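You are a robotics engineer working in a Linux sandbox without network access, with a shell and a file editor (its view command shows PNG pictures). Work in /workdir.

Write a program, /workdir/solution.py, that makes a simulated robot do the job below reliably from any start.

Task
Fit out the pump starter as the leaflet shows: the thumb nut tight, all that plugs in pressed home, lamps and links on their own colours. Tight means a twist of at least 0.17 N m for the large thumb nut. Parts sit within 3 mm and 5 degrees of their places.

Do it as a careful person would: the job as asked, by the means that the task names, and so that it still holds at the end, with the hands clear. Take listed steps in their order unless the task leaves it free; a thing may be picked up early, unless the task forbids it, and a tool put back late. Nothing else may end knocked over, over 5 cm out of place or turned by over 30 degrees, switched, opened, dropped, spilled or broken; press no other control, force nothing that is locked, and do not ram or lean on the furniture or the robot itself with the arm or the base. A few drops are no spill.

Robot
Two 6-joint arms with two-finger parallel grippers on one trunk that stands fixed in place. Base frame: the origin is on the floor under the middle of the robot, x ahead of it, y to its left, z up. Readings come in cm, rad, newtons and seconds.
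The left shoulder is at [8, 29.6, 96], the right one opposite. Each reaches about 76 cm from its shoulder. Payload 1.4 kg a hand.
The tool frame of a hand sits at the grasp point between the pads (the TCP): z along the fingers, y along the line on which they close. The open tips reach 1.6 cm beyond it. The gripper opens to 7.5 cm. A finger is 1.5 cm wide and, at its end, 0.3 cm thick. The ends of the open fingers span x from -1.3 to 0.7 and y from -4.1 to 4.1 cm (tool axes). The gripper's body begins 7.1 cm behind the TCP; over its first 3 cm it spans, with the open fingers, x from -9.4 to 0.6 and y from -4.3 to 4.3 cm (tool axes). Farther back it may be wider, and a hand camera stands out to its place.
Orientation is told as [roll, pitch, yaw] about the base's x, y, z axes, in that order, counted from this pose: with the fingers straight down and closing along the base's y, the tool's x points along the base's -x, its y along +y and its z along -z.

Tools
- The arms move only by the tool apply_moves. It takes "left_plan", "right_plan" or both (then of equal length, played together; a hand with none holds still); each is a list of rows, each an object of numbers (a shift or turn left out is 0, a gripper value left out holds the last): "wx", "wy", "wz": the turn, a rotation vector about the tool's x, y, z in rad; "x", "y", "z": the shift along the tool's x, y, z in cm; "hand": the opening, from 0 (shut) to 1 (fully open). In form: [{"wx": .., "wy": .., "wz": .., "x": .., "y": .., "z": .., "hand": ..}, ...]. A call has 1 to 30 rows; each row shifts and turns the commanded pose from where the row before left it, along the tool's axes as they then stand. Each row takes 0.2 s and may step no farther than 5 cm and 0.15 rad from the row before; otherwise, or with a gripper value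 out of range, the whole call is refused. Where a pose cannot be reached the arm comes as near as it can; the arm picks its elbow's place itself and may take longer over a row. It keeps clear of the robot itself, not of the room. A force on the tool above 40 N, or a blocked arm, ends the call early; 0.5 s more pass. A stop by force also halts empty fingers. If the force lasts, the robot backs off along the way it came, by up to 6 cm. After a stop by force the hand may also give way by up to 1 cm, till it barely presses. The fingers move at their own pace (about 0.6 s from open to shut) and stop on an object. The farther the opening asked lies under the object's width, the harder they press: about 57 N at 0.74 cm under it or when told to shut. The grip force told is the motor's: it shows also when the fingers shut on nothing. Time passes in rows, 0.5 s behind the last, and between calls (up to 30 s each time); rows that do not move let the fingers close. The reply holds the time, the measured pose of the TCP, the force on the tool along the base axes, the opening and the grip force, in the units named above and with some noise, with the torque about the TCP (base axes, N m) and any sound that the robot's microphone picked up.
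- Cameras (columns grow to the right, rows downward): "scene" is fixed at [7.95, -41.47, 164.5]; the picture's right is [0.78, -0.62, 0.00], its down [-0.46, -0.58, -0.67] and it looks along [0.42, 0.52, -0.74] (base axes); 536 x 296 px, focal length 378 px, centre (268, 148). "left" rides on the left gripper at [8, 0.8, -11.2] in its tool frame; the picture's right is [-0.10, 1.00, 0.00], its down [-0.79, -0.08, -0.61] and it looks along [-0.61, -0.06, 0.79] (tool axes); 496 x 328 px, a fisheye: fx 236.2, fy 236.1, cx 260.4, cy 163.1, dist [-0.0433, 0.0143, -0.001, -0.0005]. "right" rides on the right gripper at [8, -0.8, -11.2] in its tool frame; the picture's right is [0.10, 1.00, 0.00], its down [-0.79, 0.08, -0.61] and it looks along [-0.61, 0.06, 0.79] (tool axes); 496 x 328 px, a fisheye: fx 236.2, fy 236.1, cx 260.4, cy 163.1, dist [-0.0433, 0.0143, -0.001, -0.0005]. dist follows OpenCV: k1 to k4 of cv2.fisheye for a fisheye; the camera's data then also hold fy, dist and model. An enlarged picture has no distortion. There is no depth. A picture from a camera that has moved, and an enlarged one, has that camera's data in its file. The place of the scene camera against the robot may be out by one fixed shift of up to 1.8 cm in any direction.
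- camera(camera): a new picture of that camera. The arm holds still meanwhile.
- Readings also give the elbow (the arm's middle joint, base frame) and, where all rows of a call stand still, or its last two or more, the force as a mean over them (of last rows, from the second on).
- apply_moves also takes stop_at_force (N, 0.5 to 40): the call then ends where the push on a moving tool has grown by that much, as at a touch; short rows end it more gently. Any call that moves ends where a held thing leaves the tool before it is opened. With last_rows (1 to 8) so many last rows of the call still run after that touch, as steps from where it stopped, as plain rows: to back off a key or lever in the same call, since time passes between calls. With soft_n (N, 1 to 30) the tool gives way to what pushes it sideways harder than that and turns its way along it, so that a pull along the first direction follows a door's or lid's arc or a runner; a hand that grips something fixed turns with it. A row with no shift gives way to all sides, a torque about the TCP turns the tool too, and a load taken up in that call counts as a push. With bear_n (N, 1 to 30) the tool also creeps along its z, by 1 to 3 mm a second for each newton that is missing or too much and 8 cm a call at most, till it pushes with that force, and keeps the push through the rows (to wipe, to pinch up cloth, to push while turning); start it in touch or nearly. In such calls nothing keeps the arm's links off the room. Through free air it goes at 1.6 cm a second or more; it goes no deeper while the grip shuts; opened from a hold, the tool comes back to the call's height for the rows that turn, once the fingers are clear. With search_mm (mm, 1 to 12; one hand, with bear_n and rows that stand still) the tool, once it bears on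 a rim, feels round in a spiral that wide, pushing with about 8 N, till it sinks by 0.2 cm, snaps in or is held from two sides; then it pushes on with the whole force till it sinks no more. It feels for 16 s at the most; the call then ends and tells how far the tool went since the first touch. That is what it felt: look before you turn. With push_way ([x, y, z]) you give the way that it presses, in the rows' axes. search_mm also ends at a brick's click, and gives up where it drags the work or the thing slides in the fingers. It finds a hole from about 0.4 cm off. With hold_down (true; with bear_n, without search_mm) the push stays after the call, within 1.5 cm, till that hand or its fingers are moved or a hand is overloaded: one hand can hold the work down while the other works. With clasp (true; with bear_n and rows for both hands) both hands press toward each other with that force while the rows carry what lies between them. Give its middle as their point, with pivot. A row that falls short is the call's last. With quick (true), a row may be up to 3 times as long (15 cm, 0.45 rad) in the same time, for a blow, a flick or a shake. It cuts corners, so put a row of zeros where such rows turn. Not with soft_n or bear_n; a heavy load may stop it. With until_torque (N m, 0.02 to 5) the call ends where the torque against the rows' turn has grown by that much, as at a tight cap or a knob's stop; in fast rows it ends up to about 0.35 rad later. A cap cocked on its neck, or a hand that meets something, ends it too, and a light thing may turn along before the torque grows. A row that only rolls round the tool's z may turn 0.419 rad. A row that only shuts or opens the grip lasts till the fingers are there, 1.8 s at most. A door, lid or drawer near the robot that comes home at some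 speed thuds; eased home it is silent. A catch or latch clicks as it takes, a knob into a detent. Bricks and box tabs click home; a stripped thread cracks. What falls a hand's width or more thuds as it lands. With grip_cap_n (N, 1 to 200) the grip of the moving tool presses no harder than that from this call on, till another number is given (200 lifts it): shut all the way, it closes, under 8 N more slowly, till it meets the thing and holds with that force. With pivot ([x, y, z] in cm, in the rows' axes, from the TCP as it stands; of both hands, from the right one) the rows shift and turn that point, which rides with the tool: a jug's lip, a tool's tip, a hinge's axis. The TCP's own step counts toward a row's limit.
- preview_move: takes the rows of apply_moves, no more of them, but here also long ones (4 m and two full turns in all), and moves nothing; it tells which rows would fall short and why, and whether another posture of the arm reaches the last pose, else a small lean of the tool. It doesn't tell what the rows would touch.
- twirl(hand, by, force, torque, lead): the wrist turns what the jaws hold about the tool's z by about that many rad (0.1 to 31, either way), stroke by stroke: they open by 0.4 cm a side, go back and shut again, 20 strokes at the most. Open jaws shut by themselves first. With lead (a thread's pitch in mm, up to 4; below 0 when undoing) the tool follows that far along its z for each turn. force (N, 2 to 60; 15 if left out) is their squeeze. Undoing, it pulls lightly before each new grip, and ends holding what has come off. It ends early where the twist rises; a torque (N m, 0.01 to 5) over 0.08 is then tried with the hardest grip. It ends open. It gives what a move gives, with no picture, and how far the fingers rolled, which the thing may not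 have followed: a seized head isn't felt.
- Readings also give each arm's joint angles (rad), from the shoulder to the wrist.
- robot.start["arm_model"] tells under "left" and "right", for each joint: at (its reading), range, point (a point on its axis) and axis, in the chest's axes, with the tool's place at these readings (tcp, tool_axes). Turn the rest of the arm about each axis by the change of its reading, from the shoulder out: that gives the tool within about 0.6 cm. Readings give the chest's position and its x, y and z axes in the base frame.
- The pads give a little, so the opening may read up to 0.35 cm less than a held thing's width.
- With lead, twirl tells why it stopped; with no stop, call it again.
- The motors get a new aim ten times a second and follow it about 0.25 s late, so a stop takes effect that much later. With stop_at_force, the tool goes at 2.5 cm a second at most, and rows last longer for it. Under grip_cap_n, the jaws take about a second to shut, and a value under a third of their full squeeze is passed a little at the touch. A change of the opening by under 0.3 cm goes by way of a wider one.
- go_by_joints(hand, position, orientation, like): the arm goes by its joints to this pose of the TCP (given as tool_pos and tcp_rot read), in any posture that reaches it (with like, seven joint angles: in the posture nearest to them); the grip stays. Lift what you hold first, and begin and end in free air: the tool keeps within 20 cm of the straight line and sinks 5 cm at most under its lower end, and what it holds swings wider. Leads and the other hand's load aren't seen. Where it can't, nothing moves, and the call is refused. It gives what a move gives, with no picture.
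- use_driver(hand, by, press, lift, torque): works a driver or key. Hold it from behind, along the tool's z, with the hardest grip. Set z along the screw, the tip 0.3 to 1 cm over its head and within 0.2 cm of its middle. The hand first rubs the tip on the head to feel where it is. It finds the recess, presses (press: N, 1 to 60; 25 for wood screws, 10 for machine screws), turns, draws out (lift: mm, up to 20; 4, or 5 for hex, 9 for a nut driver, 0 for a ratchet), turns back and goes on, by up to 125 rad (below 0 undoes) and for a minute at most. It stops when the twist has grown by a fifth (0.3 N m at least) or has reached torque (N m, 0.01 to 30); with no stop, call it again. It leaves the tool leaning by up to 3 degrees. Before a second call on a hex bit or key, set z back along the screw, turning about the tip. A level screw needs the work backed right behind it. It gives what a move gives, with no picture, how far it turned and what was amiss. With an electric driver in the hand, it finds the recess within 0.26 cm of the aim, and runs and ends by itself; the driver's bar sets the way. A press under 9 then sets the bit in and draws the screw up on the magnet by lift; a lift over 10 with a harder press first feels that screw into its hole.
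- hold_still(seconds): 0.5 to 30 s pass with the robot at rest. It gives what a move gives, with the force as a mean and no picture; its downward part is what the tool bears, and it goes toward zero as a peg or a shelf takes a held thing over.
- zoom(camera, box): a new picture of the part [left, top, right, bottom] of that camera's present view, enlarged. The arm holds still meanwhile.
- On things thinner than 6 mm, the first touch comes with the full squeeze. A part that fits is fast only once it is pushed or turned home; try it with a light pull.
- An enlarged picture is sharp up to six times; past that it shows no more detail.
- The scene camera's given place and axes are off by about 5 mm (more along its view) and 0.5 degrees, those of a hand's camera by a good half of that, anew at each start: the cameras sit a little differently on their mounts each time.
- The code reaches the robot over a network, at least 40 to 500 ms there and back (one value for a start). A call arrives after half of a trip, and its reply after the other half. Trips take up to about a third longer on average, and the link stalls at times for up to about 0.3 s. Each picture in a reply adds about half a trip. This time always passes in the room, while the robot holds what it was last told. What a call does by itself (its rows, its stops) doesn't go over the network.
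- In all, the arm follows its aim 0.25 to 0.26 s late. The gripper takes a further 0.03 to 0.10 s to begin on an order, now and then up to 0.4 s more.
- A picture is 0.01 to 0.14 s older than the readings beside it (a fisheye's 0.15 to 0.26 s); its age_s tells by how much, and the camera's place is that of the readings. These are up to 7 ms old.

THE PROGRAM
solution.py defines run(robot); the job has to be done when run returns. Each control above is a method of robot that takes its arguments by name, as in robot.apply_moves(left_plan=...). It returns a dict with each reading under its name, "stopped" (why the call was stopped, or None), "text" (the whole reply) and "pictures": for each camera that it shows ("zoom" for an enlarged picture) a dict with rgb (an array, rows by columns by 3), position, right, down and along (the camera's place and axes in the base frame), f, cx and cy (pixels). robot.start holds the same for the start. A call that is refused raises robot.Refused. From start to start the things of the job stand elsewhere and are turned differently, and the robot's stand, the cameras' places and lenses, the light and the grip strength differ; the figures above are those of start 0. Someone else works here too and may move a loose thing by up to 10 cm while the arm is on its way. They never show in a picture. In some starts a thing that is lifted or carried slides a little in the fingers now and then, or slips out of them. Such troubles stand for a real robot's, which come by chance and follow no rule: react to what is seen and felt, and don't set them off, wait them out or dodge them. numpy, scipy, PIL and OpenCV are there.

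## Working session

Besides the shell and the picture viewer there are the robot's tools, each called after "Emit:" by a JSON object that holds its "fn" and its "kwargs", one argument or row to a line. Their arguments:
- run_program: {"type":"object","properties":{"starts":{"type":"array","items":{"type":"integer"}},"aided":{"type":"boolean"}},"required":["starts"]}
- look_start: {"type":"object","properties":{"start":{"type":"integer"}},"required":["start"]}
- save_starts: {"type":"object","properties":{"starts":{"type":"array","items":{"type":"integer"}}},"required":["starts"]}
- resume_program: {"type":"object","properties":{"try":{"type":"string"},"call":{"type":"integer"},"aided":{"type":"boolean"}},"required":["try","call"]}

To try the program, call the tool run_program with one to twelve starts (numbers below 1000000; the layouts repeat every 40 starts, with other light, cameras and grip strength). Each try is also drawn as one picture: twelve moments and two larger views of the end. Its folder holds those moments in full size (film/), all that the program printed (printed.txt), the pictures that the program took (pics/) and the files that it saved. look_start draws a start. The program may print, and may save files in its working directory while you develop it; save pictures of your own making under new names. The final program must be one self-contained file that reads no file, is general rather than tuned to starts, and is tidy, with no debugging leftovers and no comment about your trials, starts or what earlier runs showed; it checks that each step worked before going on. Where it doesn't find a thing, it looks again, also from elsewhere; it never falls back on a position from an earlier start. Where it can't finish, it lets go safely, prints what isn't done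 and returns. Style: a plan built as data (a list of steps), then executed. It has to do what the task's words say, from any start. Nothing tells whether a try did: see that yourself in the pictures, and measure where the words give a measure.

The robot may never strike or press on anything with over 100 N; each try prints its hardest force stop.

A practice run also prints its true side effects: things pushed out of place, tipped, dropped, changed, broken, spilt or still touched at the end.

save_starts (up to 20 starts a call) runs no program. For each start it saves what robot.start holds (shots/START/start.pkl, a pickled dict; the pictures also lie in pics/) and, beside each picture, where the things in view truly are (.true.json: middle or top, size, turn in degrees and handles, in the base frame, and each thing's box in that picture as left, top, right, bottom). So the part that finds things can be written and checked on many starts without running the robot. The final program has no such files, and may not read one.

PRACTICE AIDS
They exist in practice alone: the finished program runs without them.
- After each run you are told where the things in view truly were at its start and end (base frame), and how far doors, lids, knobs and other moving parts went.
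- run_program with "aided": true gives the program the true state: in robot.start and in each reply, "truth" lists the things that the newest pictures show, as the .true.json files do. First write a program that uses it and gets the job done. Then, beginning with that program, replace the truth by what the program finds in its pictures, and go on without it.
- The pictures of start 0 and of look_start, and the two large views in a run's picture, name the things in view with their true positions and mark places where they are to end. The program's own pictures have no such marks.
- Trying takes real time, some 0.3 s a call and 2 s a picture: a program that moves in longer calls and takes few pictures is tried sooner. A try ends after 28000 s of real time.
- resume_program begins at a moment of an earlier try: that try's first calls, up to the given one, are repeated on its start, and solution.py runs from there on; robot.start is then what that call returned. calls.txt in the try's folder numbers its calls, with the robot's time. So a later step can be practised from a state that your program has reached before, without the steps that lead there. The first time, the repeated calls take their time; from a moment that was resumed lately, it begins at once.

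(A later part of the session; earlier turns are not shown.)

View /workdir/v/a.png

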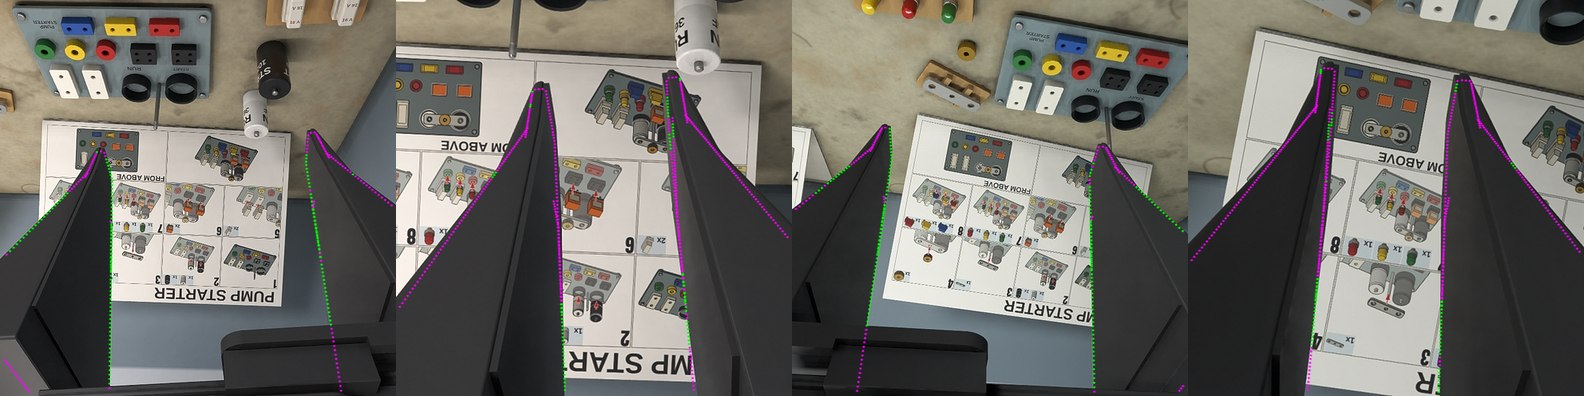

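```bash
cd /workdir; ls -la . src runs; cat src/a_geom.py src/b_solid.py
```

```text
.:
total 176
drwxr-xr-x  8 agent agent  4096 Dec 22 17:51 .
drwxr-xr-x 22 root  root   4096 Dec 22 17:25 ..
-rw-r--r--  1 agent agent   222 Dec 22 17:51 V.py
-rw-r--r--  1 agent agent  1316 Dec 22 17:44 board_poses.pkl
-rw-r--r--  1 agent agent 34051 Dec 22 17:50 bundle.pkl
-rw-r--r--  1 agent agent  4976 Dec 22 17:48 bundle.py
-rw-r--r--  1 agent agent  3239 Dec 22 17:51 colfit.py
-rw-r--r--  1 agent agent   856 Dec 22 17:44 colours0.py
-rw-r--r--  1 agent agent  2637 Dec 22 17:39 devlib.py
-rw-r--r--  1 agent agent  3466 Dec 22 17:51 dims.json
-rw-r--r--  1 agent agent  1164 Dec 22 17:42 dv.py
-rw-r--r--  1 agent agent  1333 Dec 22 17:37 e1.py
-rw-r--r--  1 agent agent  2022 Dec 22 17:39 e2.py
-rw-r--r--  1 agent agent  1713 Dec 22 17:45 e3.py
-rw-r--r--  1 agent agent  2204 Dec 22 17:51 fingfit.py
-rw-r--r--  1 agent agent  1857 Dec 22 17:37 kin.py
-rw-r--r--  1 agent agent  6983 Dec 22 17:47 models.py
-rw-r--r--  1 agent agent   608 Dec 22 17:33 mont.py
drwxr-xr-x  2 agent agent  4096 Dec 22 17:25 pics
drwxr-xr-x 13 agent agent  4096 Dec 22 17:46 runs
drwxr-xr-x 42 agent agent  4096 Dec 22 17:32 shots
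-rw-r--r--  1 agent agent  6207 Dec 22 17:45 solution.py
drwxr-xr-x  2 agent agent  4096 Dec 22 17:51 src
drwxr-xr-x  3 agent agent  4096 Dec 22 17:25 start0
-rw-r--r--  1 agent agent  1230 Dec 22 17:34 t1.py
-rw-r--r--  1 agent agent   907 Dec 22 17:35 t2.py
-rw-r--r--  1 agent agent  1146 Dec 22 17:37 t3.py
-rw-r--r--  1 agent agent   768 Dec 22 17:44 t4.py
-rw-r--r--  1 agent agent   572 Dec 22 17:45 t5.py
-rw-r--r--  1 agent agent   854 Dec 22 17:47 t6.py
-rw-r--r--  1 agent agent   584 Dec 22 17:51 t7.py
drwxr-xr-x  2 agent agent  4096 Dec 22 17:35 v

runs:
total 52
drwxr-xr-x 13 agent agent 4096 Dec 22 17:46 .
drwxr-xr-x  8 agent agent 4096 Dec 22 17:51 ..
drwxr-xr-x  4 agent agent 4096 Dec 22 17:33 003_start0
drwxr-xr-x  4 agent agent 4096 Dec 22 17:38 004_start0
drwxr-xr-x  4 agent agent 4096 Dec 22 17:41 005_start0
drwxr-xr-x  4 agent agent 4096 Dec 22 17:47 006_start1
drwxr-xr-x  4 agent agent 4096 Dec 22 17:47 006_start10
drwxr-xr-x  4 agent agent 4096 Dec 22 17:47 006_start14
drwxr-xr-x  4 agent agent 4096 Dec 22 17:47 006_start18
drwxr-xr-x  4 agent agent 4096 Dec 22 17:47 006_start2
drwxr-xr-x  4 agent agent 4096 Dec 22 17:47 006_start23
drwxr-xr-x  4 agent agent 4096 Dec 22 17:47 006_start3
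drwxr-xr-x  4 agent agent 4096 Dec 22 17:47 006_start7

src:
total 36
drwxr-xr-x 2 agent agent  4096 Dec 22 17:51 .
drwxr-xr-x 8 agent agent  4096 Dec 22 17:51 ..
-rw-r--r-- 1 agent agent  1895 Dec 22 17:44 a_geom.py
-rw-r--r-- 1 agent agent  2191 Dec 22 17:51 a_mat.py
-rw-r--r-- 1 agent agent  4769 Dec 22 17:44 b_solid.py
-rw-r--r-- 1 agent agent 11052 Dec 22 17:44 d_vision.py
"""Fits out the pump starter as its leaflet shows.

The hand cameras measure every part against solid models of the kit.  Lengths are in cm, angles in rad,
poses are 4 x 4 matrices, and `a_b` names the pose of b in the frame of a.
"""
import math
from collections import namedtuple

import cv2
import numpy as np
from numpy.linalg import inv, norm
from scipy.spatial import ConvexHull
from scipy.spatial.transform import Rotation

# ---------------------------------------------------------------- poses

DEG = math.pi / 180
UP = np.array([0.0, 0.0, 1.0])
FINGERS_DOWN = np.diag([-1.0, 1.0, -1.0])


def turn(vector):
    return cv2.Rodrigues(np.asarray(vector, float))[0]


def turn_vector(rotation):
    return Rotation.from_matrix(rotation).as_rotvec()


def pose(rotation=np.eye(3), place=(0, 0, 0)):
    result = np.eye(4)
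    result[:3, :3] = rotation
    result[:3, 3] = place
    return result


def upright(x, y, z=0.0, yaw=0.0):
    return pose(turn([0, 0, yaw]), (x, y, z))


def raised(frame, height):
    return upright(0, 0, height) @ frame


def yaw_of(frame):
    return math.atan2(frame[1, 0], frame[0, 0])


def tilt_of(frame):
    return math.acos(np.clip(frame[2, 2], -1, 1))


def wrap(angle, period=2 * math.pi):
    return (angle + period / 2) % period - period / 2


def carry(frame, points):
    return np.asarray(points, float) @ frame[:3, :3].T + frame[:3, 3]


def unit(vectors):
    return vectors / (norm(vectors, axis=-1, keepdims=True) + 1e-12)


def nudge(six):
    """The pose made of a shift and a rotation vector."""
    return pose(turn(six[3:]), six[:3])


def six_of(frame):
    return np.r_[frame[:3, 3], turn_vector(frame[:3, :3])]


def tool_rotation(yaw, pitch, roll=0.0):
    """Fingers down, leaned outward by pitch and sideways by roll, heading along yaw."""
    return turn([0, 0, yaw]) @ turn([roll, 0, 0]) @ turn([0, -pitch, 0]) @ FINGERS_DOWN


# ---------------------------------------------------------------- solid models

class Solid:
    """A convex piece of one colour: the hull of `points`, grown by the radius `bevel`."""

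    def __init__(self, points, colour, bevel=0.0, outlined=True):
        self.points = np.asarray(points, float)
        self.colour, self.bevel, self.outlined = colour, bevel, outlined
        planes = ConvexHull(self.points).equations
        self.planes = planes[np.unique(planes.round(3) + 0.0, axis=0, return_index=True)[1]]
        self.planes[:, 3] -= bevel
        self.centre = (self.points.min(0) + self.points.max(0)) / 2
        self.radius = norm(self.points - self.centre, axis=1).max() + bevel

    def entry(self, eye, rays, margin=0.0):
        """How far along each unit ray from the eye the solid, grown by margin, begins; inf for a miss."""
        result = np.full(len(rays), np.inf)
        offset = self.centre - eye
        near = offset @ offset - (rays @ offset) ** 2 < (self.radius + 2 * abs(margin)) ** 2
        if near.any():
            slope = rays[near] @ self.planes[:, :3].T
            reach = -(self.planes[:, :3] @ eye + self.planes[:, 3] - margin) / np.where(slope == 0, 1e-12, slope)
            first = np.where(slope < 0, reach, 0).max(1)
            last = np.where(slope >= 0, reach, np.inf).min(1)
            result[near] = np.where(first < last, first, np.inf)
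        return result

    def gap(self, points):
        """A lower bound of each point's distance from the solid; below zero inside."""
        return (points @ self.planes[:, :3].T + self.planes[:, 3]).max(-1)

    def outline(self, eye):
        """The silhouette seen from the eye, as pairs of indices into the points."""
        along = unit(self.centre - eye)
        right = unit(np.cross(along, [0.31, 0.53, 0.79]))
        rays = self.points - eye
        depth = rays @ along
        if depth.min() < 0.5:
            return np.zeros((0, 2), int)
        flat = np.stack([rays @ right, rays @ np.cross(along, right)], 1) / depth[:, None]
        ring = cv2.convexHull((1000 * flat).astype(np.float32), returnPoints=False)[:, 0]
        return np.stack([ring, np.roll(ring, -1)], 1)


Mark = namedtuple("Mark", "points facing colour")
Body = namedtuple("Body", "solids marks", defaults=[()])


def ring_of(x, y, radius, count=32):
    angles = np.arange(count) * 2 * math.pi / count
    return np.stack([x + radius * np.cos(angles), y + radius * np.sin(angles)], 1)


def at_height(outline, z):
    return np.c_[outline, np.full(len(outline), z)]


def block(x, y, length, width, z0, z1, colour, bevel=0.0, corner=0.0):
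    """An upright box, `length` along x, with rounded edges and perhaps rounder upright corners."""
    corner = max(corner, bevel)
    outline = []
    for k, (sx, sy) in enumerate([(1, 1), (-1, 1), (-1, -1), (1, -1)]):
        for angle in np.linspace(k, k + 1, 5 if corner > bevel else 1) * math.pi / 2:
            outline.append([x + sx * (length / 2 - corner) + (corner - bevel) * math.cos(angle),
                            y + sy * (width / 2 - corner) + (corner - bevel) * math.sin(angle)])
    return Solid(np.r_[at_height(outline, z0 + bevel), at_height(outline, z1 - bevel)], colour, bevel)


def lathe(x, y, profile, colour, bevel=0.0):
    """A round piece about an upright axis; the profile lists (radius, height) before the bevel is added."""
    return Solid(np.concatenate([at_height(ring_of(x, y, r), z) for r, z in profile]), colour, bevel)


def drum(x, y, radius, z0, z1, colour, bevel=0.0):
    return lathe(x, y, [(radius - bevel, z0 + bevel), (radius - bevel, z1 - bevel)], colour, bevel)


def circle_mark(x, y, z, radius, colour=None):
    return Mark(at_height(ring_of(x, y, radius, 24), z), UP, colour)


def moved(body, frame):
    solids = [Solid(carry(frame, s.points), s.colour, s.bevel, s.outlined) for s in body.solids]
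    return Body(solids, [Mark(carry(frame, m.points), frame[:3, :3] @ m.facing, m.colour) for m in body.marks])


def joined(*bodies):
    return Body([s for b in bodies for s in b.solids], [m for b in bodies for m in b.marks])


def first_hits(scene, eye, rays, margin=0.0, skip=None):
    """For rays from the eye into a list of (body, pose): the distance to the first solid and its colour."""
    depth, colour = np.full(len(rays), np.inf), np.full(len(rays), -1)
    for body, frame in scene:
        local_eye, local_rays = carry(inv(frame), eye), rays @ frame[:3, :3]
        for solid in body.solids:
            entry = solid.entry(local_eye, local_rays, margin)
            if skip is not None:
                entry[skip == id(solid)] = np.inf
            nearer = entry < depth
            depth[nearer], colour[nearer] = entry[nearer], solid.colour
    return depth, colour
```

```bash
cd /workdir; cat src/d_vision.py; cat models.py; cat dims.json
```

```text
# ---------------------------------------------------------------- pictures and model fitting

def colour_features(rgb):
    logs = np.log(np.asarray(rgb, np.float32) + 10)
    return np.stack([logs[..., 0] - logs[..., 1], logs[..., 2] - logs[..., 1], logs.mean(-1)], -1)


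def colour_table():
    """For each of 64^3 colours, the probability of each material."""
    levels = np.arange(64) * 4 + 1.5
    features = colour_features(np.stack(np.meshgrid(levels, levels, levels, indexing="ij"), -1).reshape(-1, 3))
    table = np.full((len(features), len(MATERIALS)), 1e-5, np.float32)
    for material, shades in SHADES.items():
        for share, *numbers in shades:
            whiten = np.zeros((3, 3), np.float32)
            whiten[np.triu_indices(3)] = numbers[3:]
            distance = (((features - np.float32(numbers[:3])) @ whiten) ** 2).sum(1)
            table[:, material] += share * whiten.diagonal().prod() * (1 + distance / 8) ** -5.5
    return table / table.sum(1, keepdims=True)


class Picture:
    """An undistorted picture, with blurred copies of its colours and of its material maps."""
    table = None

    def __init__(self, data, gain=1.0):
        if Picture.table is None:
            Picture.table = colour_table()
        self.rgb, self.f = data["rgb"], data["f"]
        self.centre = np.array([data["cx"], data["cy"]]) - 0.5
        self.size = np.array(self.rgb.shape[1::-1])
        self.smooth = cv2.GaussianBlur(self.rgb.astype(np.float32), (0, 0), 0.8)
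        level = np.clip(self.smooth * gain / 4, 0, 63).astype(np.int32)
        self.index = level[..., 0] * 4096 + level[..., 1] * 64 + level[..., 2]
        self.maps = {}

    def material(self, colour, blur=0.0):
        if (colour, blur) not in self.maps:
            self.maps[colour, blur] = (cv2.GaussianBlur(self.material(colour), (0, 0), blur) if blur else
                                       Picture.table[:, LOOK_ALIKE.get(colour, [colour])].sum(1)[self.index])
        return self.maps[colour, blur]

    def pixels(self, points):
        return self.f * points[..., :2] / np.maximum(points[..., 2:], 0.1) + self.centre

    def shows(self, pixels, border=2):
        return ((pixels > border) & (pixels < self.size - 1 - border)).all(-1)


def sample(image, pixels):
    pixels = pixels.astype(np.float32)
    return cv2.remap(image, pixels[..., 0], pixels[..., 1], cv2.INTER_LINEAR, borderMode=cv2.BORDER_REPLICATE)


Edges = namedtuple("Edges", "points outward colours sources")


def spread(starts, ends, spacing):
    """Evenly spaced places along a chain of segments: the segment and the fraction of each."""
    lengths = norm(ends - starts, axis=1)
    total = np.r_[0, np.cumsum(lengths)]
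    count = max(int(total[-1] / spacing), 6)
    places = (np.arange(count) + 0.5) * total[-1] / count
    index = np.searchsorted(total, places) - 1
    return index, (places - total[index]) / lengths[index]


def edge_points(piece, eye, pairs, fractions):
    """Points on the edges of a solid or a mark, and the way that leads outward across the line of sight."""
    starts, ends = piece.points[pairs[:, 0]], piece.points[pairs[:, 1]]
    points = starts + fractions[:, None] * (ends - starts)
    outward = unit(np.cross(ends - starts, points - eye))
    outward *= np.sign((outward * (points - piece.points.mean(0))).sum(1) + 1e-9)[:, None]
    return points + getattr(piece, "bevel", 0.0) * outward, outward


def visible_edges(picture, body, cam_body, others, spacing=7.0):
    """Samples of the body's edges that the picture should show, in the body's frame."""
    eye = inv(cam_body)[:3, 3]
    found = []
    for number, piece in enumerate(list(body.solids) + list(body.marks)):
        if isinstance(piece, Solid):
            pairs = piece.outline(eye) if piece.outlined else []
        else:
            index = np.arange(len(piece.points))
            facing = unit(eye - piece.points.mean(0)) @ piece.facing > 0.15
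            pairs = np.stack([index, np.roll(index, -1)], 1) if facing else []
        if len(pairs):
            step = spacing * norm(piece.points.mean(0) - eye) / picture.f
            index, fractions = spread(piece.points[pairs[:, 0]], piece.points[pairs[:, 1]], step)
            colour = -1 if piece.colour is None else piece.colour
            found.append(np.c_[np.hstack(edge_points(piece, eye, pairs[index], fractions)),
                               np.tile([colour, id(piece), number], (len(index), 1)), pairs[index], fractions])
    rows = np.concatenate(found) if found else np.zeros((0, 12))
    seen = carry(cam_body, rows[:, :3])
    rows = rows[picture.shows(picture.pixels(seen), 4) & (seen[:, 2] > 2)]
    points, outward, colours, owners = rows[:, :3], rows[:, 3:6], rows[:, 6].astype(int), rows[:, 7].astype(np.int64)
    own = [(body, np.eye(4))]
    around = [(other, inv(cam_body) @ frame) for other, frame in others]
    distance, rays = norm(points - eye, axis=1), unit(points - eye)
    keep = first_hits(own, eye, rays, -0.03, owners)[0] > distance - 0.12
    keep &= first_hits(around, eye, rays, 0.06)[0] > distance - 0.6
    behind = first_hits(own + around, eye, unit(points + 0.08 * outward - eye), 0.0, owners)[1]
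    keep &= (behind != colours) | (colours < 0) | (rows[:, 8] >= len(body.solids))
    return Edges(points[keep], outward[keep], colours[keep], rows[keep, 8:])


def project_edges(picture, edges, cam_body):
    points = carry(cam_body, edges.points)
    pixels = picture.pixels(points)
    outward = edges.outward @ cam_body[:3, :3].T
    return points, pixels, unit(outward[:, :2])


def find_edges(picture, pixels, normals, colours, stride, reach=6):
    """Looks across each predicted edge; returns the distance to the real one in pixels, and a weight."""
    steps = np.arange(-reach - 2, reach + 3) * stride
    lines = pixels[:, None] + steps[None, :, None] * normals[:, None]
    inside = np.full(lines.shape[:2], 0.5, np.float32)
    for colour in np.unique(colours[colours >= 0]):
        inside[colours == colour] = sample(picture.material(colour, 0.5 * stride), lines[colours == colour])
    inside[~picture.shows(lines, 0)] = np.nan
    drop = np.nan_to_num(np.clip(inside[:, :-4] - inside[:, 4:], 0, 1))
    if stride > 1.5:
        strength = np.nan_to_num(np.clip(inside[:, 1:-3] - inside[:, 3:-1], 0, 1))
        score = strength
    else:
        sideways = normals[:, None, ::-1] * [1.5, -1.5]
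        shade = np.sqrt(sum(sample(picture.smooth, lines + k * sideways) for k in (-1, 0, 1)) / 3 + 10)
        strength = norm(shade[:, 3:-1] - shade[:, 1:-3], axis=2)
        score = strength / (strength + 0.6) * np.where(colours[:, None] < 0, 0.7, 0.25 + 0.75 * drop)
    peaks = (strength[:, 1:-1] >= strength[:, :-2]) & (strength[:, 1:-1] > strength[:, 2:])
    rating = score[:, 1:-1] * peaks * np.exp(-0.5 * (np.arange(1 - reach, reach) / (0.6 * reach)) ** 2)
    best, rows = rating.argmax(1) + 1, np.arange(len(pixels))
    before, here, after = (strength[rows, best + k] for k in (-1, 0, 1))
    fine = np.clip(0.5 * (before - after) / np.minimum(before - 2 * here + after, -1e-6), -0.5, 0.5)
    return (best - reach + fine) * stride, score[rows, best] * peaks[rows, best - 1]


def pixel_slopes(picture, edges, cam_body):
    """How a small nudge of the body, in its own frame, moves each edge along its normal in the picture."""
    points, _, normals = project_edges(picture, edges, cam_body)
    slope = np.c_[normals, -(normals * points[:, :2]).sum(1) / points[:, 2]] * picture.f / points[:, 2:]
    slope = slope @ cam_body[:3, :3]
    return np.c_[slope, np.cross(edges.points, slope)]


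Fit = namedtuple("Fit", "pose quality count information")


def fit_pose(pictures, body, guess, doubt, others=(), strides=(8, 4, 2, 1, 1), start=None):
    """Refines the body's pose in the camera frame; `doubt` is the guess's covariance in the body's frame."""
    current = guess if start is None else start
    prior = inv(doubt)
    information, quality, count = prior, 0.0, 0
    for stride in strides:
        slopes, misses, weights = [], [], []
        for picture in pictures:
            edges = visible_edges(picture, body, current, others)
            if len(edges.points):
                _, pixels, normals = project_edges(picture, edges, current)
                miss, weight = find_edges(picture, pixels, normals, edges.colours, stride)
                slopes.append(pixel_slopes(picture, edges, current))
                misses.append(miss)
                weights.append(weight)
        if not slopes:
            return Fit(current, 0.0, 0, prior)
        slopes, misses, weights = map(np.concatenate, (slopes, misses, weights))
        step, strayed = np.zeros(6), six_of(inv(guess) @ current)
        for scale in np.array([3, 2, 1.4, 1, 0.8, 0.8]) * stride:
            trust = weights / (1 + ((misses - slopes @ step) / scale) ** 2) ** 2 / (1.5 * stride) ** 2
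            information = slopes.T @ (slopes * trust[:, None]) + prior
            step = np.linalg.solve(information, slopes.T @ (trust * misses) - prior @ strayed)
        current = current @ nudge(step)
        agree = (np.abs(misses - slopes @ step) < 1.8 * stride) & (weights > 0.12)
        quality, count = agree.mean(), int(agree.sum())
    return Fit(current, quality, count, information)


def slide_to_match(picture, body, guess, others, reach, rolls=(0.0,)):
    """Turns the camera by up to `reach` to where the body's coloured outlines match best."""
    edges = visible_edges(picture, body, guess, others, spacing=12.0)
    chosen = np.flatnonzero(edges.colours >= 0)
    if len(chosen) < 8:
        return guess
    edges = Edges(*(field[chosen[::len(chosen) // 300 + 1]] for field in edges))
    stride = max(2, int(reach * picture.f / 18))
    steps = np.arange(-18, 19) * stride
    shifts = np.stack(np.meshgrid(steps, steps), -1).reshape(-1, 2)
    sight = unit(carry(guess, edges.points).mean(0))
    best = (-np.inf, guess)
    for roll in rolls:
        rolled = pose(turn(roll * sight)) @ guess
        points, pixels, normals = project_edges(picture, edges, rolled)
        score = -0.03 * len(pixels) * (norm(shifts, axis=1) / steps[-1]) ** 2
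        for colour in np.unique(edges.colours):
            mine, image = edges.colours == colour, picture.material(colour, 0.5 * stride)
            places, across = pixels[mine][:, None] + shifts, 1.2 * stride * normals[mine][:, None]
            score += (sample(image, places - across) - sample(image, places + across)).sum(0)
        if score.max() > best[0]:
            aim = unit(np.r_[sight[:2] / sight[2] + shifts[score.argmax()] / picture.f, 1])
            best = (score.max(), pose(turn(np.cross(sight, aim))) @ rolled)
    return best[1]


def doubt_about(point, shift, angle):
    """The covariance of a pose that may be shifted, and turned about the given point of its own frame."""
    lever = np.eye(6)
    lever[:3, 3:] = np.cross(np.eye(3), point)
    sigmas = np.r_[np.broadcast_to(shift, 3), np.broadcast_to(angle, 3)]
    return lever @ np.diag(sigmas ** 2) @ lever.T


P0=dict(plL=15.6,plW=23.6,plz0=.6,plz=1.0,plc=.6,plb=.08,skz=2.2,skz0=1.0,skb=.1,
 lkx=-5.9,lky0=6.25,lky1=1.05,lky2=-4.15,lkL=1.7,lkW=3.6,lkz=2.2,
 rlx=-1.6,rly0=8.45,rly1=3.3,rlL=2.5,rlW=3.1,rlz=2.2,
 lpx=-2.1,lpy0=-1.6,lpy1=-5.5,lpy2=-9.45,lpr=1.25,lpz=2.2,
 fux=3.9,fuy0=-4.2,fuy1=-8.6,fuL=5.8,fuW=2.6,fuz=2.2,
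 cpx=4.65,cpy0=7.85,cpy1=1.45,cpr0=2.3,cpr1=2.05,cpz=3.,cpb=.04,stx=4.65,sty=4.65,str=.28,stz=9.6,
 # trays
 fbL=15.,fbW=11.2,tz=1.4,tb=.1,tc=.2,fbfx=3.7,fbrx=-4.1,fby=2.8,
 lbL=10.4,lbW=14.,lblx=3.,lbkx=-3.,lblp=4.4,lbkp=4.6,
 reL=2.2,reW=2.8,reh=.5,reb=.04,reL2=2.1,reW2=2.7,reH=3.5,reb2=.12,lbw=1.1,lbz0=1.1,lbz1=2.6,
 fcL=5.,fcW=2.2,fch=1.2,fcb=.2,fcL2=3.4,fcW2=1.4,fcH=3.,fcb2=.2,fcz=1.1,
 liL=1.2,liW=3.,lih=1.2,lib=.15,liL2=1.1,liW2=2.1,liH=2.4,lib2=.15,liz=1.1,
 lar=.9,lah=.7,lab=.08,lar2=.75,laH=2.7,lah2=2.2,lar3=.3,lar4=.62,lah4=2.5,
 scr=2.,sch=6.5,scb=.15,rcr=1.75,rch=6.5,rcb=.15,cpin=.3,cpH=7.3,
 spL=2.2,spW=8.8,sph=.6,spc=.6,spb=.06,sphy=3.2,sphr=.5,sphr0=.38,
 rsL=4.6,rsW=9.8,rsh=.6,rsb=.1,rsc=.3,rby=1.6,rbW=.7,rbL=4.2,rbz=1.7,rbb=.05,
 ntr=1.2,ntH=1.4,ntz=.4,ntr0=.8,nthr=.33,ntb=.03)
def m_board(p):
    S=[block(0,0,p['plL'],p['plW'],p['plz0'],p['plz'],PLATE,p['plb'],p['plc'])]
    for i,c in enumerate([RED,YELLOW,BLUE]): S.append(block(p['lkx'],p['lky%d'%i],p['lkL'],p['lkW'],p['skz0'],p['lkz'],c,p['skb']))
    for i in range(2):
        S.append(block(p['rlx'],p['rly%d'%i],p['rlL'],p['rlW'],p['skz0'],p['rlz'],BLACK,p['skb']))
        S.append(block(p['fux'],p['fuy%d'%i],p['fuL'],p['fuW'],p['skz0'],p['fuz'],WHITE,p['skb']))
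        S.append(drum(p['cpx'],p['cpy%d'%i],p['cpr%d'%i],p['skz0'],p['cpz'],BLACK,p['cpb']))
    for i,c in enumerate([RED,YELLOW,GREEN]): S.append(drum(p['lpx'],p['lpy%d'%i],p['lpr'],p['skz0'],p['lpz'],c,p['skb']))
    S.append(drum(p['stx'],p['sty'],p['str'],p['plz'],p['stz'],-2,.1))
    return Body(S)
def m_relay(p):
    x=-p['reL2']/2
    return Body([block(0,0,p['reL'],p['reW'],0,p['reh'],BLACK,p['reb']),block(0,0,p['reL2'],p['reW2'],p['reh']-p['reb2'],p['reH'],ORANGE,p['reb2'])],
      [Mark(np.array([[x,-p['lbw'],p['lbz0']],[x,p['lbw'],p['lbz0']],[x,p['lbw'],p['lbz1']],[x,-p['lbw'],p['lbz1']]]),np.array([-1.,0,0]),WHITE)])
def m_fuse(p): return Body([block(0,0,p['fcL'],p['fcW'],0,p['fch'],WHITE,p['fcb']),block(0,0,p['fcL2'],p['fcW2'],p['fcz'],p['fcH'],WHITE,p['fcb2'])])
def m_link(p,c): return Body([block(0,0,p['liL'],p['liW'],0,p['lih'],c,p['lib']),block(0,0,p['liL2'],p['liW2'],p['liz'],p['liH'],c,p['lib2'])])
def m_lamp(p,c): return Body([drum(0,0,p['lar'],0,p['lah'],-2,p['lab']),lathe(0,0,[(p['lar2'],p['lah']),(p['lar2'],p['lah2']),(p['lar4'],p['lah4']),(p['lar3'],p['laH'])],c)])
def m_cap(p,k): return Body([drum(0,0,p[k+'r'],0,p[k+'h'],BLACK if k=='sc' else WHITE,p[k+'b']),drum(0,0,p['cpin'],p[k+'h']-.1,p['cpH'],-2,.1)])
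def m_fuseblock(p):
    return joined(Body([block(0,0,p['fbL'],p['fbW'],0,p['tz'],WOOD,p['tb'],p['tc'])]),*[moved(m,upright(x,s*p['fby'],p['tz'])) for m,x in((m_fuse(p),p['fbfx']),(m_relay(p),p['fbrx'])) for s in(1,-1)])
def m_lampblock(p):
    return joined(Body([block(0,0,p['lbL'],p['lbW'],0,p['tz'],WOOD,p['tb'],p['tc'])]),*[moved(m_lamp(p,c),upright(p['lblx'],s*p['lblp'],p['tz'])) for s,c in((1,GREEN),(0,RED),(-1,YELLOW))],*[moved(m_link(p,c),upright(p['lbkx'],s*p['lbkp'],p['tz'])) for s,c in((1,YELLOW),(0,BLUE),(-1,RED))])
def m_strap(p): return Body([block(0,0,p['spL'],p['spW'],0,p['sph'],STEEL,p['spb'],p['spc'])],[circle_mark(0,s*p['sphy'],p['sph'],p['sphr'] if s else p['sphr0']) for s in(-1,0,1)])
def m_rest(p): return joined(Body([block(0,0,p['rsL'],p['rsW'],0,p['rsh'],WOOD,p['rsb'],p['rsc'])]+[block(0,s*p['rby'],p['rbL'],p['rbW'],p['rsh']-.1,p['rbz'],WOOD,p['rbb']) for s in(1,-1)]),moved(m_strap(p),upright(0,0,p['rbz'])))
def m_nut(p): return Body([drum(0,0,p['ntr'],p['ntz'],p['ntH'],BRASS,p['ntb']),drum(0,0,p['ntr0'],0,p['ntz']+.05,BRASS,.02)],[circle_mark(0,0,p['ntH'],p['nthr'])])
def cam_of(c): 
    U,_,V=np.linalg.svd(np.c_[c['right'],c['down'],c['along']]); return pose(U@V,c['position'])
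def overlay(pc,items,others=(),scale=1):
    im=cv2.resize(pc.rgb,None,fx=scale,fy=scale,interpolation=cv2.INTER_CUBIC)
    for body,T in items:
        e=visible_edges(pc,body,T,others,5.)
        if not len(e.points): continue
        _,px,n=project_edges(pc,e,T); d,w=find_edges(pc,px,n,e.colours,1)
        for p,dd,ww in zip(px,d,w):
            cv2.circle(im,tuple(np.round(((p+.5)*scale-.5)*8).astype(int)),6,(0,255,0) if abs(dd)<1.8 and ww>.12 else (255,0,255),-1,cv2.LINE_AA,3)
    return im
P0.update(gz=1.55,gxf=.35,gxb=-.85,gt=.3,gzk=-.6,gtk=.62,gzb=-5.5,gtb=2.9,gxfb=.65,gsl=.87,gb=.06,gy=0.)
def m_fingers(p,w):
    S=[]
    def sec(z,t,s):
        b=p['gb'];xf=p['gxf']+(p['gxfb']-p['gxf'])*(p['gz']-z)/(p['gz']-p['gzb']);xb=p['gxb']-p['gsl']*(p['gz']-z)
        return [[x,s*(w/2+p['gy']+y),z] for x in(xf-b,xb+b) for y in(b,t-b)]
    for s in(1,-1):
        S.append(Solid(sec(p['gz']-p['gb'],p['gt'],s)+sec(p['gzk']-1.5,p['gtk']+(p['gtk']-p['gt'])*1.5/(p['gz']-p['gzk']),s),BLACK,p['gb']))
        S.append(Solid(sec(p['gzk'],p['gtk']-.02,s)+sec(p['gzb'],p['gtb'],s),BLACK,p['gb']))
    return Body(S)
def mount(h):
    s=1 if h=='left' else -1
    U,_,V=np.linalg.svd(np.array([[-.098*s,-.787,-.609],[.995,-.077*s,-.06*s],[0,-.612,.791]]))
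    return pose(U@V,(8,.8*s,-11.2))
def read_pose(r,h): return pose(Rotation.from_euler('xyz',r[h+'_tcp_rot']).as_matrix()@FINGERS_DOWN,r[h+'_tool_pos'])
def truth_of(i):
    T={}
    for c in ['scene','left','right']:
        for t in json.load(open(f'shots/{i%40}/pics/000_{c}.true.json'))['things']: T[(t['name'],tuple(t['centre']))]=t
    g=lambda n:[t for (k,_),t in T.items() if k==n]
    def up(t,off=(0,0)): return upright(*t['centre'][:2],74,(t['yaw']+90)*DEG)@upright(*off)
    o={'start':up(g('start capacitor')[0]),'run':up(g('run capacitor')[0]),'rest':up(g('capacitor strap')[0])}
    if g('large thumb nut'): o['nut']=up(g('large thumb nut')[0])
    def pro(W,M):
        W=np.array(W)[:,:2];M=np.array(M,float);a=(W-W.mean(0))@[1,1j];b=(M-M.mean(0))@[1,1j];y=np.angle((a*b.conj()).sum())
        c=W.mean(0)@[1,1j]-np.exp(1j*y)*(M.mean(0)@[1,1j]);return upright(c.real,c.imag,74,y)
    o['lampblock']=pro([g(n)[0]['centre'] for n in['green pilot lamp','red pilot lamp','yellow pilot lamp','yellow link plug','blue link plug','red link plug']],[(3,4.4),(3,0),(3,-4.4),(-3,4.6),(-3,0),(-3,-4.6)])
    so=lambda n:sorted([t['centre'] for t in g(n)],key=lambda c:-c[1])
    o['fuseblock']=pro(so('fuse carrier')+so('plug-in relay'),[(3.7,2.8),(3.7,-2.8),(-4.1,2.8),(-4.1,-2.8)])
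    return o
def run_views(d):
    L=pickle.load(open(d+'/log.pkl','rb'));files=sorted(glob.glob(d+'/pics/*_zoom.png'));out=[];last=L[0][2];k=0;pid=0
    for n,a,r in L:
        if 'left_tool_pos' in r: last=r;pid+=1
        if n=='zoom':
            out.append(dict(file=files[k],hand=a['camera'],read=last,tag=r['tag'],pid=pid,dir=d,start=int(d.split('start')[-1])));k+=1
    return out
{"plL": 15.59661015317064, "plW": 23.57944103002278, "plz0": 0.610956736734397, "plz": 1.1868675582747261, "plc": 0.7013468183185868, "plb": 0.1406504978181032, "skz": 2.2, "skz0": 1.1568225741894183, "skb": 0.12570034817104134, "lkx": -5.9016657980419085, "lky0": 6.199751772729216, "lky1": 1.0111764326631683, "lky2": -4.185308296372823, "lkL": 1.6672704539637355, "lkW": 3.555410176346279, "lkz": 2.4607245950290246, "rlx": -1.6008647753791523, "rly0": 8.39343337975978, "rly1": 3.2042046245497486, "rlL": 2.548945738906723, "rlW": 3.151668984481379, "rlz": 2.4408077727266924, "lpx": -2.1924095003133797, "lpy0": -1.587084858326245, "lpy1": -5.490836368744143, "lpy2": -9.387370807873536, "lpr": 1.2301285609291461, "lpz": 2.4386857799104527, "fux": 3.7896607879743986, "fuy0": -4.195657209406686, "fuy1": -8.594616557755906, "fuL": 5.7262581455236115, "fuW": 2.5761307141424754, "fuz": 2.462026252074953, "cpx": 4.607212087031908, "cpy0": 7.799478684062222, "cpy1": 1.4039633945435248, "cpr0": 2.2724273956669205, "cpr1": 2.024549145530097, "cpz": 2.9962302037147195, "cpb": 0.11870789958664452, "stx": 4.596672311090222, "sty": 4.598846727393436, "str": 0.2883670093267162, "stz": 9.631559775863344, "fbL": 15.0, "fbW": 11.2, "tz": 1.4, "tb": 0.10981390352563651, "tc": 0.26845066210161445, "fbfx": 3.6170363977464643, "fbrx": -4.203175006687405, "fby": 2.8062128105566386, "lbL": 10.4, "lbW": 14.0, "lblx":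 3.0027744028300214, "lbkx": -3.00446336956107, "lblp": 4.404958298534801, "lbkp": 4.6076126444108, "reL": 2.2, "reW": 2.8, "reh": 0.7000923306808173, "reb": 0.08044394079728151, "reL2": 2.162550082869473, "reW2": 2.732914497639468, "reH": 3.518518091207302, "reb2": 0.2519182129394862, "lbw": 1.111470481588796, "lbz0": 1.183413577350419, "lbz1": 2.8074423479537924, "fcL": 5.0, "fcW": 2.2, "fch": 1.2151606156081856, "fcb": 0.21279937810272104, "fcL2": 3.8131667057776837, "fcW2": 1.606680089773864, "fcH": 3.0071823782792433, "fcb2": 0.31279889384743437, "fcz": 1.1, "liL": 1.1806695647983476, "liW": 3.0, "lih": 1.2016779418402068, "lib": 0.14054734374082786, "liL2": 1.141116405578946, "liW2": 2.169078193637776, "liH": 2.4139557306473955, "lib2": 0.18279747321772558, "liz": 1.1, "lar": 0.9, "lah": 0.7960025171107176, "lab": 0.046247116169429975, "lar2": 0.7689595464916548, "laH": 2.5748618429048165, "lah2": 2.003858210186324, "lar3": 0.42653237922278336, "lar4": 0.6647579666197925, "lah4": 2.4285385832525015, "scr": 2.0, "sch": 6.518097886565437, "scb": 0.11462045166786866, "rcr": 1.75, "rch": 6.612406362123554, "rcb": 0.1949105452117324, "cpin": 0.3396724980167047, "cpH": 7.3, "spL": 2.2, "spW": 8.8, "sph": 0.6, "spc": 0.6382581378911774, "spb": 0.06488941929815321, "sphy": 3.21353130884659, "sphr": 0.4957586588836327, "sphr0": 0.3798695310483544, "rsL": 4.826441507754823, "rsW": 9.972383325594265, "rsh": 0.676533470488796, "rsb": 0.01, "rsc": 0.16952408057329243, "rby": 1.695476133767034, "rbW": 0.8192837832613299, "rbL": 4.580794039647956, "rbz": 1.7, "rbb": 0.08062540710324277, "ntr": 1.1898211102104175, "ntH": 1.4, "ntz": 0.3710396053334424, "ntr0": 0.8491752614487993, "nthr": 0.31621977112772287, "ntb": 0.07847287745786274, "gz": 1.6487647601313615, "gxf": 0.2801383540642972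, "gxb": -1.0925135599756648, "gt": 0.27088311135291426, "gzk": 0.08689606853466976, "gtk": 0.25003871995010574, "gzb": -5.5, "gtb": 1.8344221043186173, "gxfb": 0.9923014844197214, "gsl": 0.6698655565736292, "gb": 0.02, "gy": 0.10480734179866062}
```

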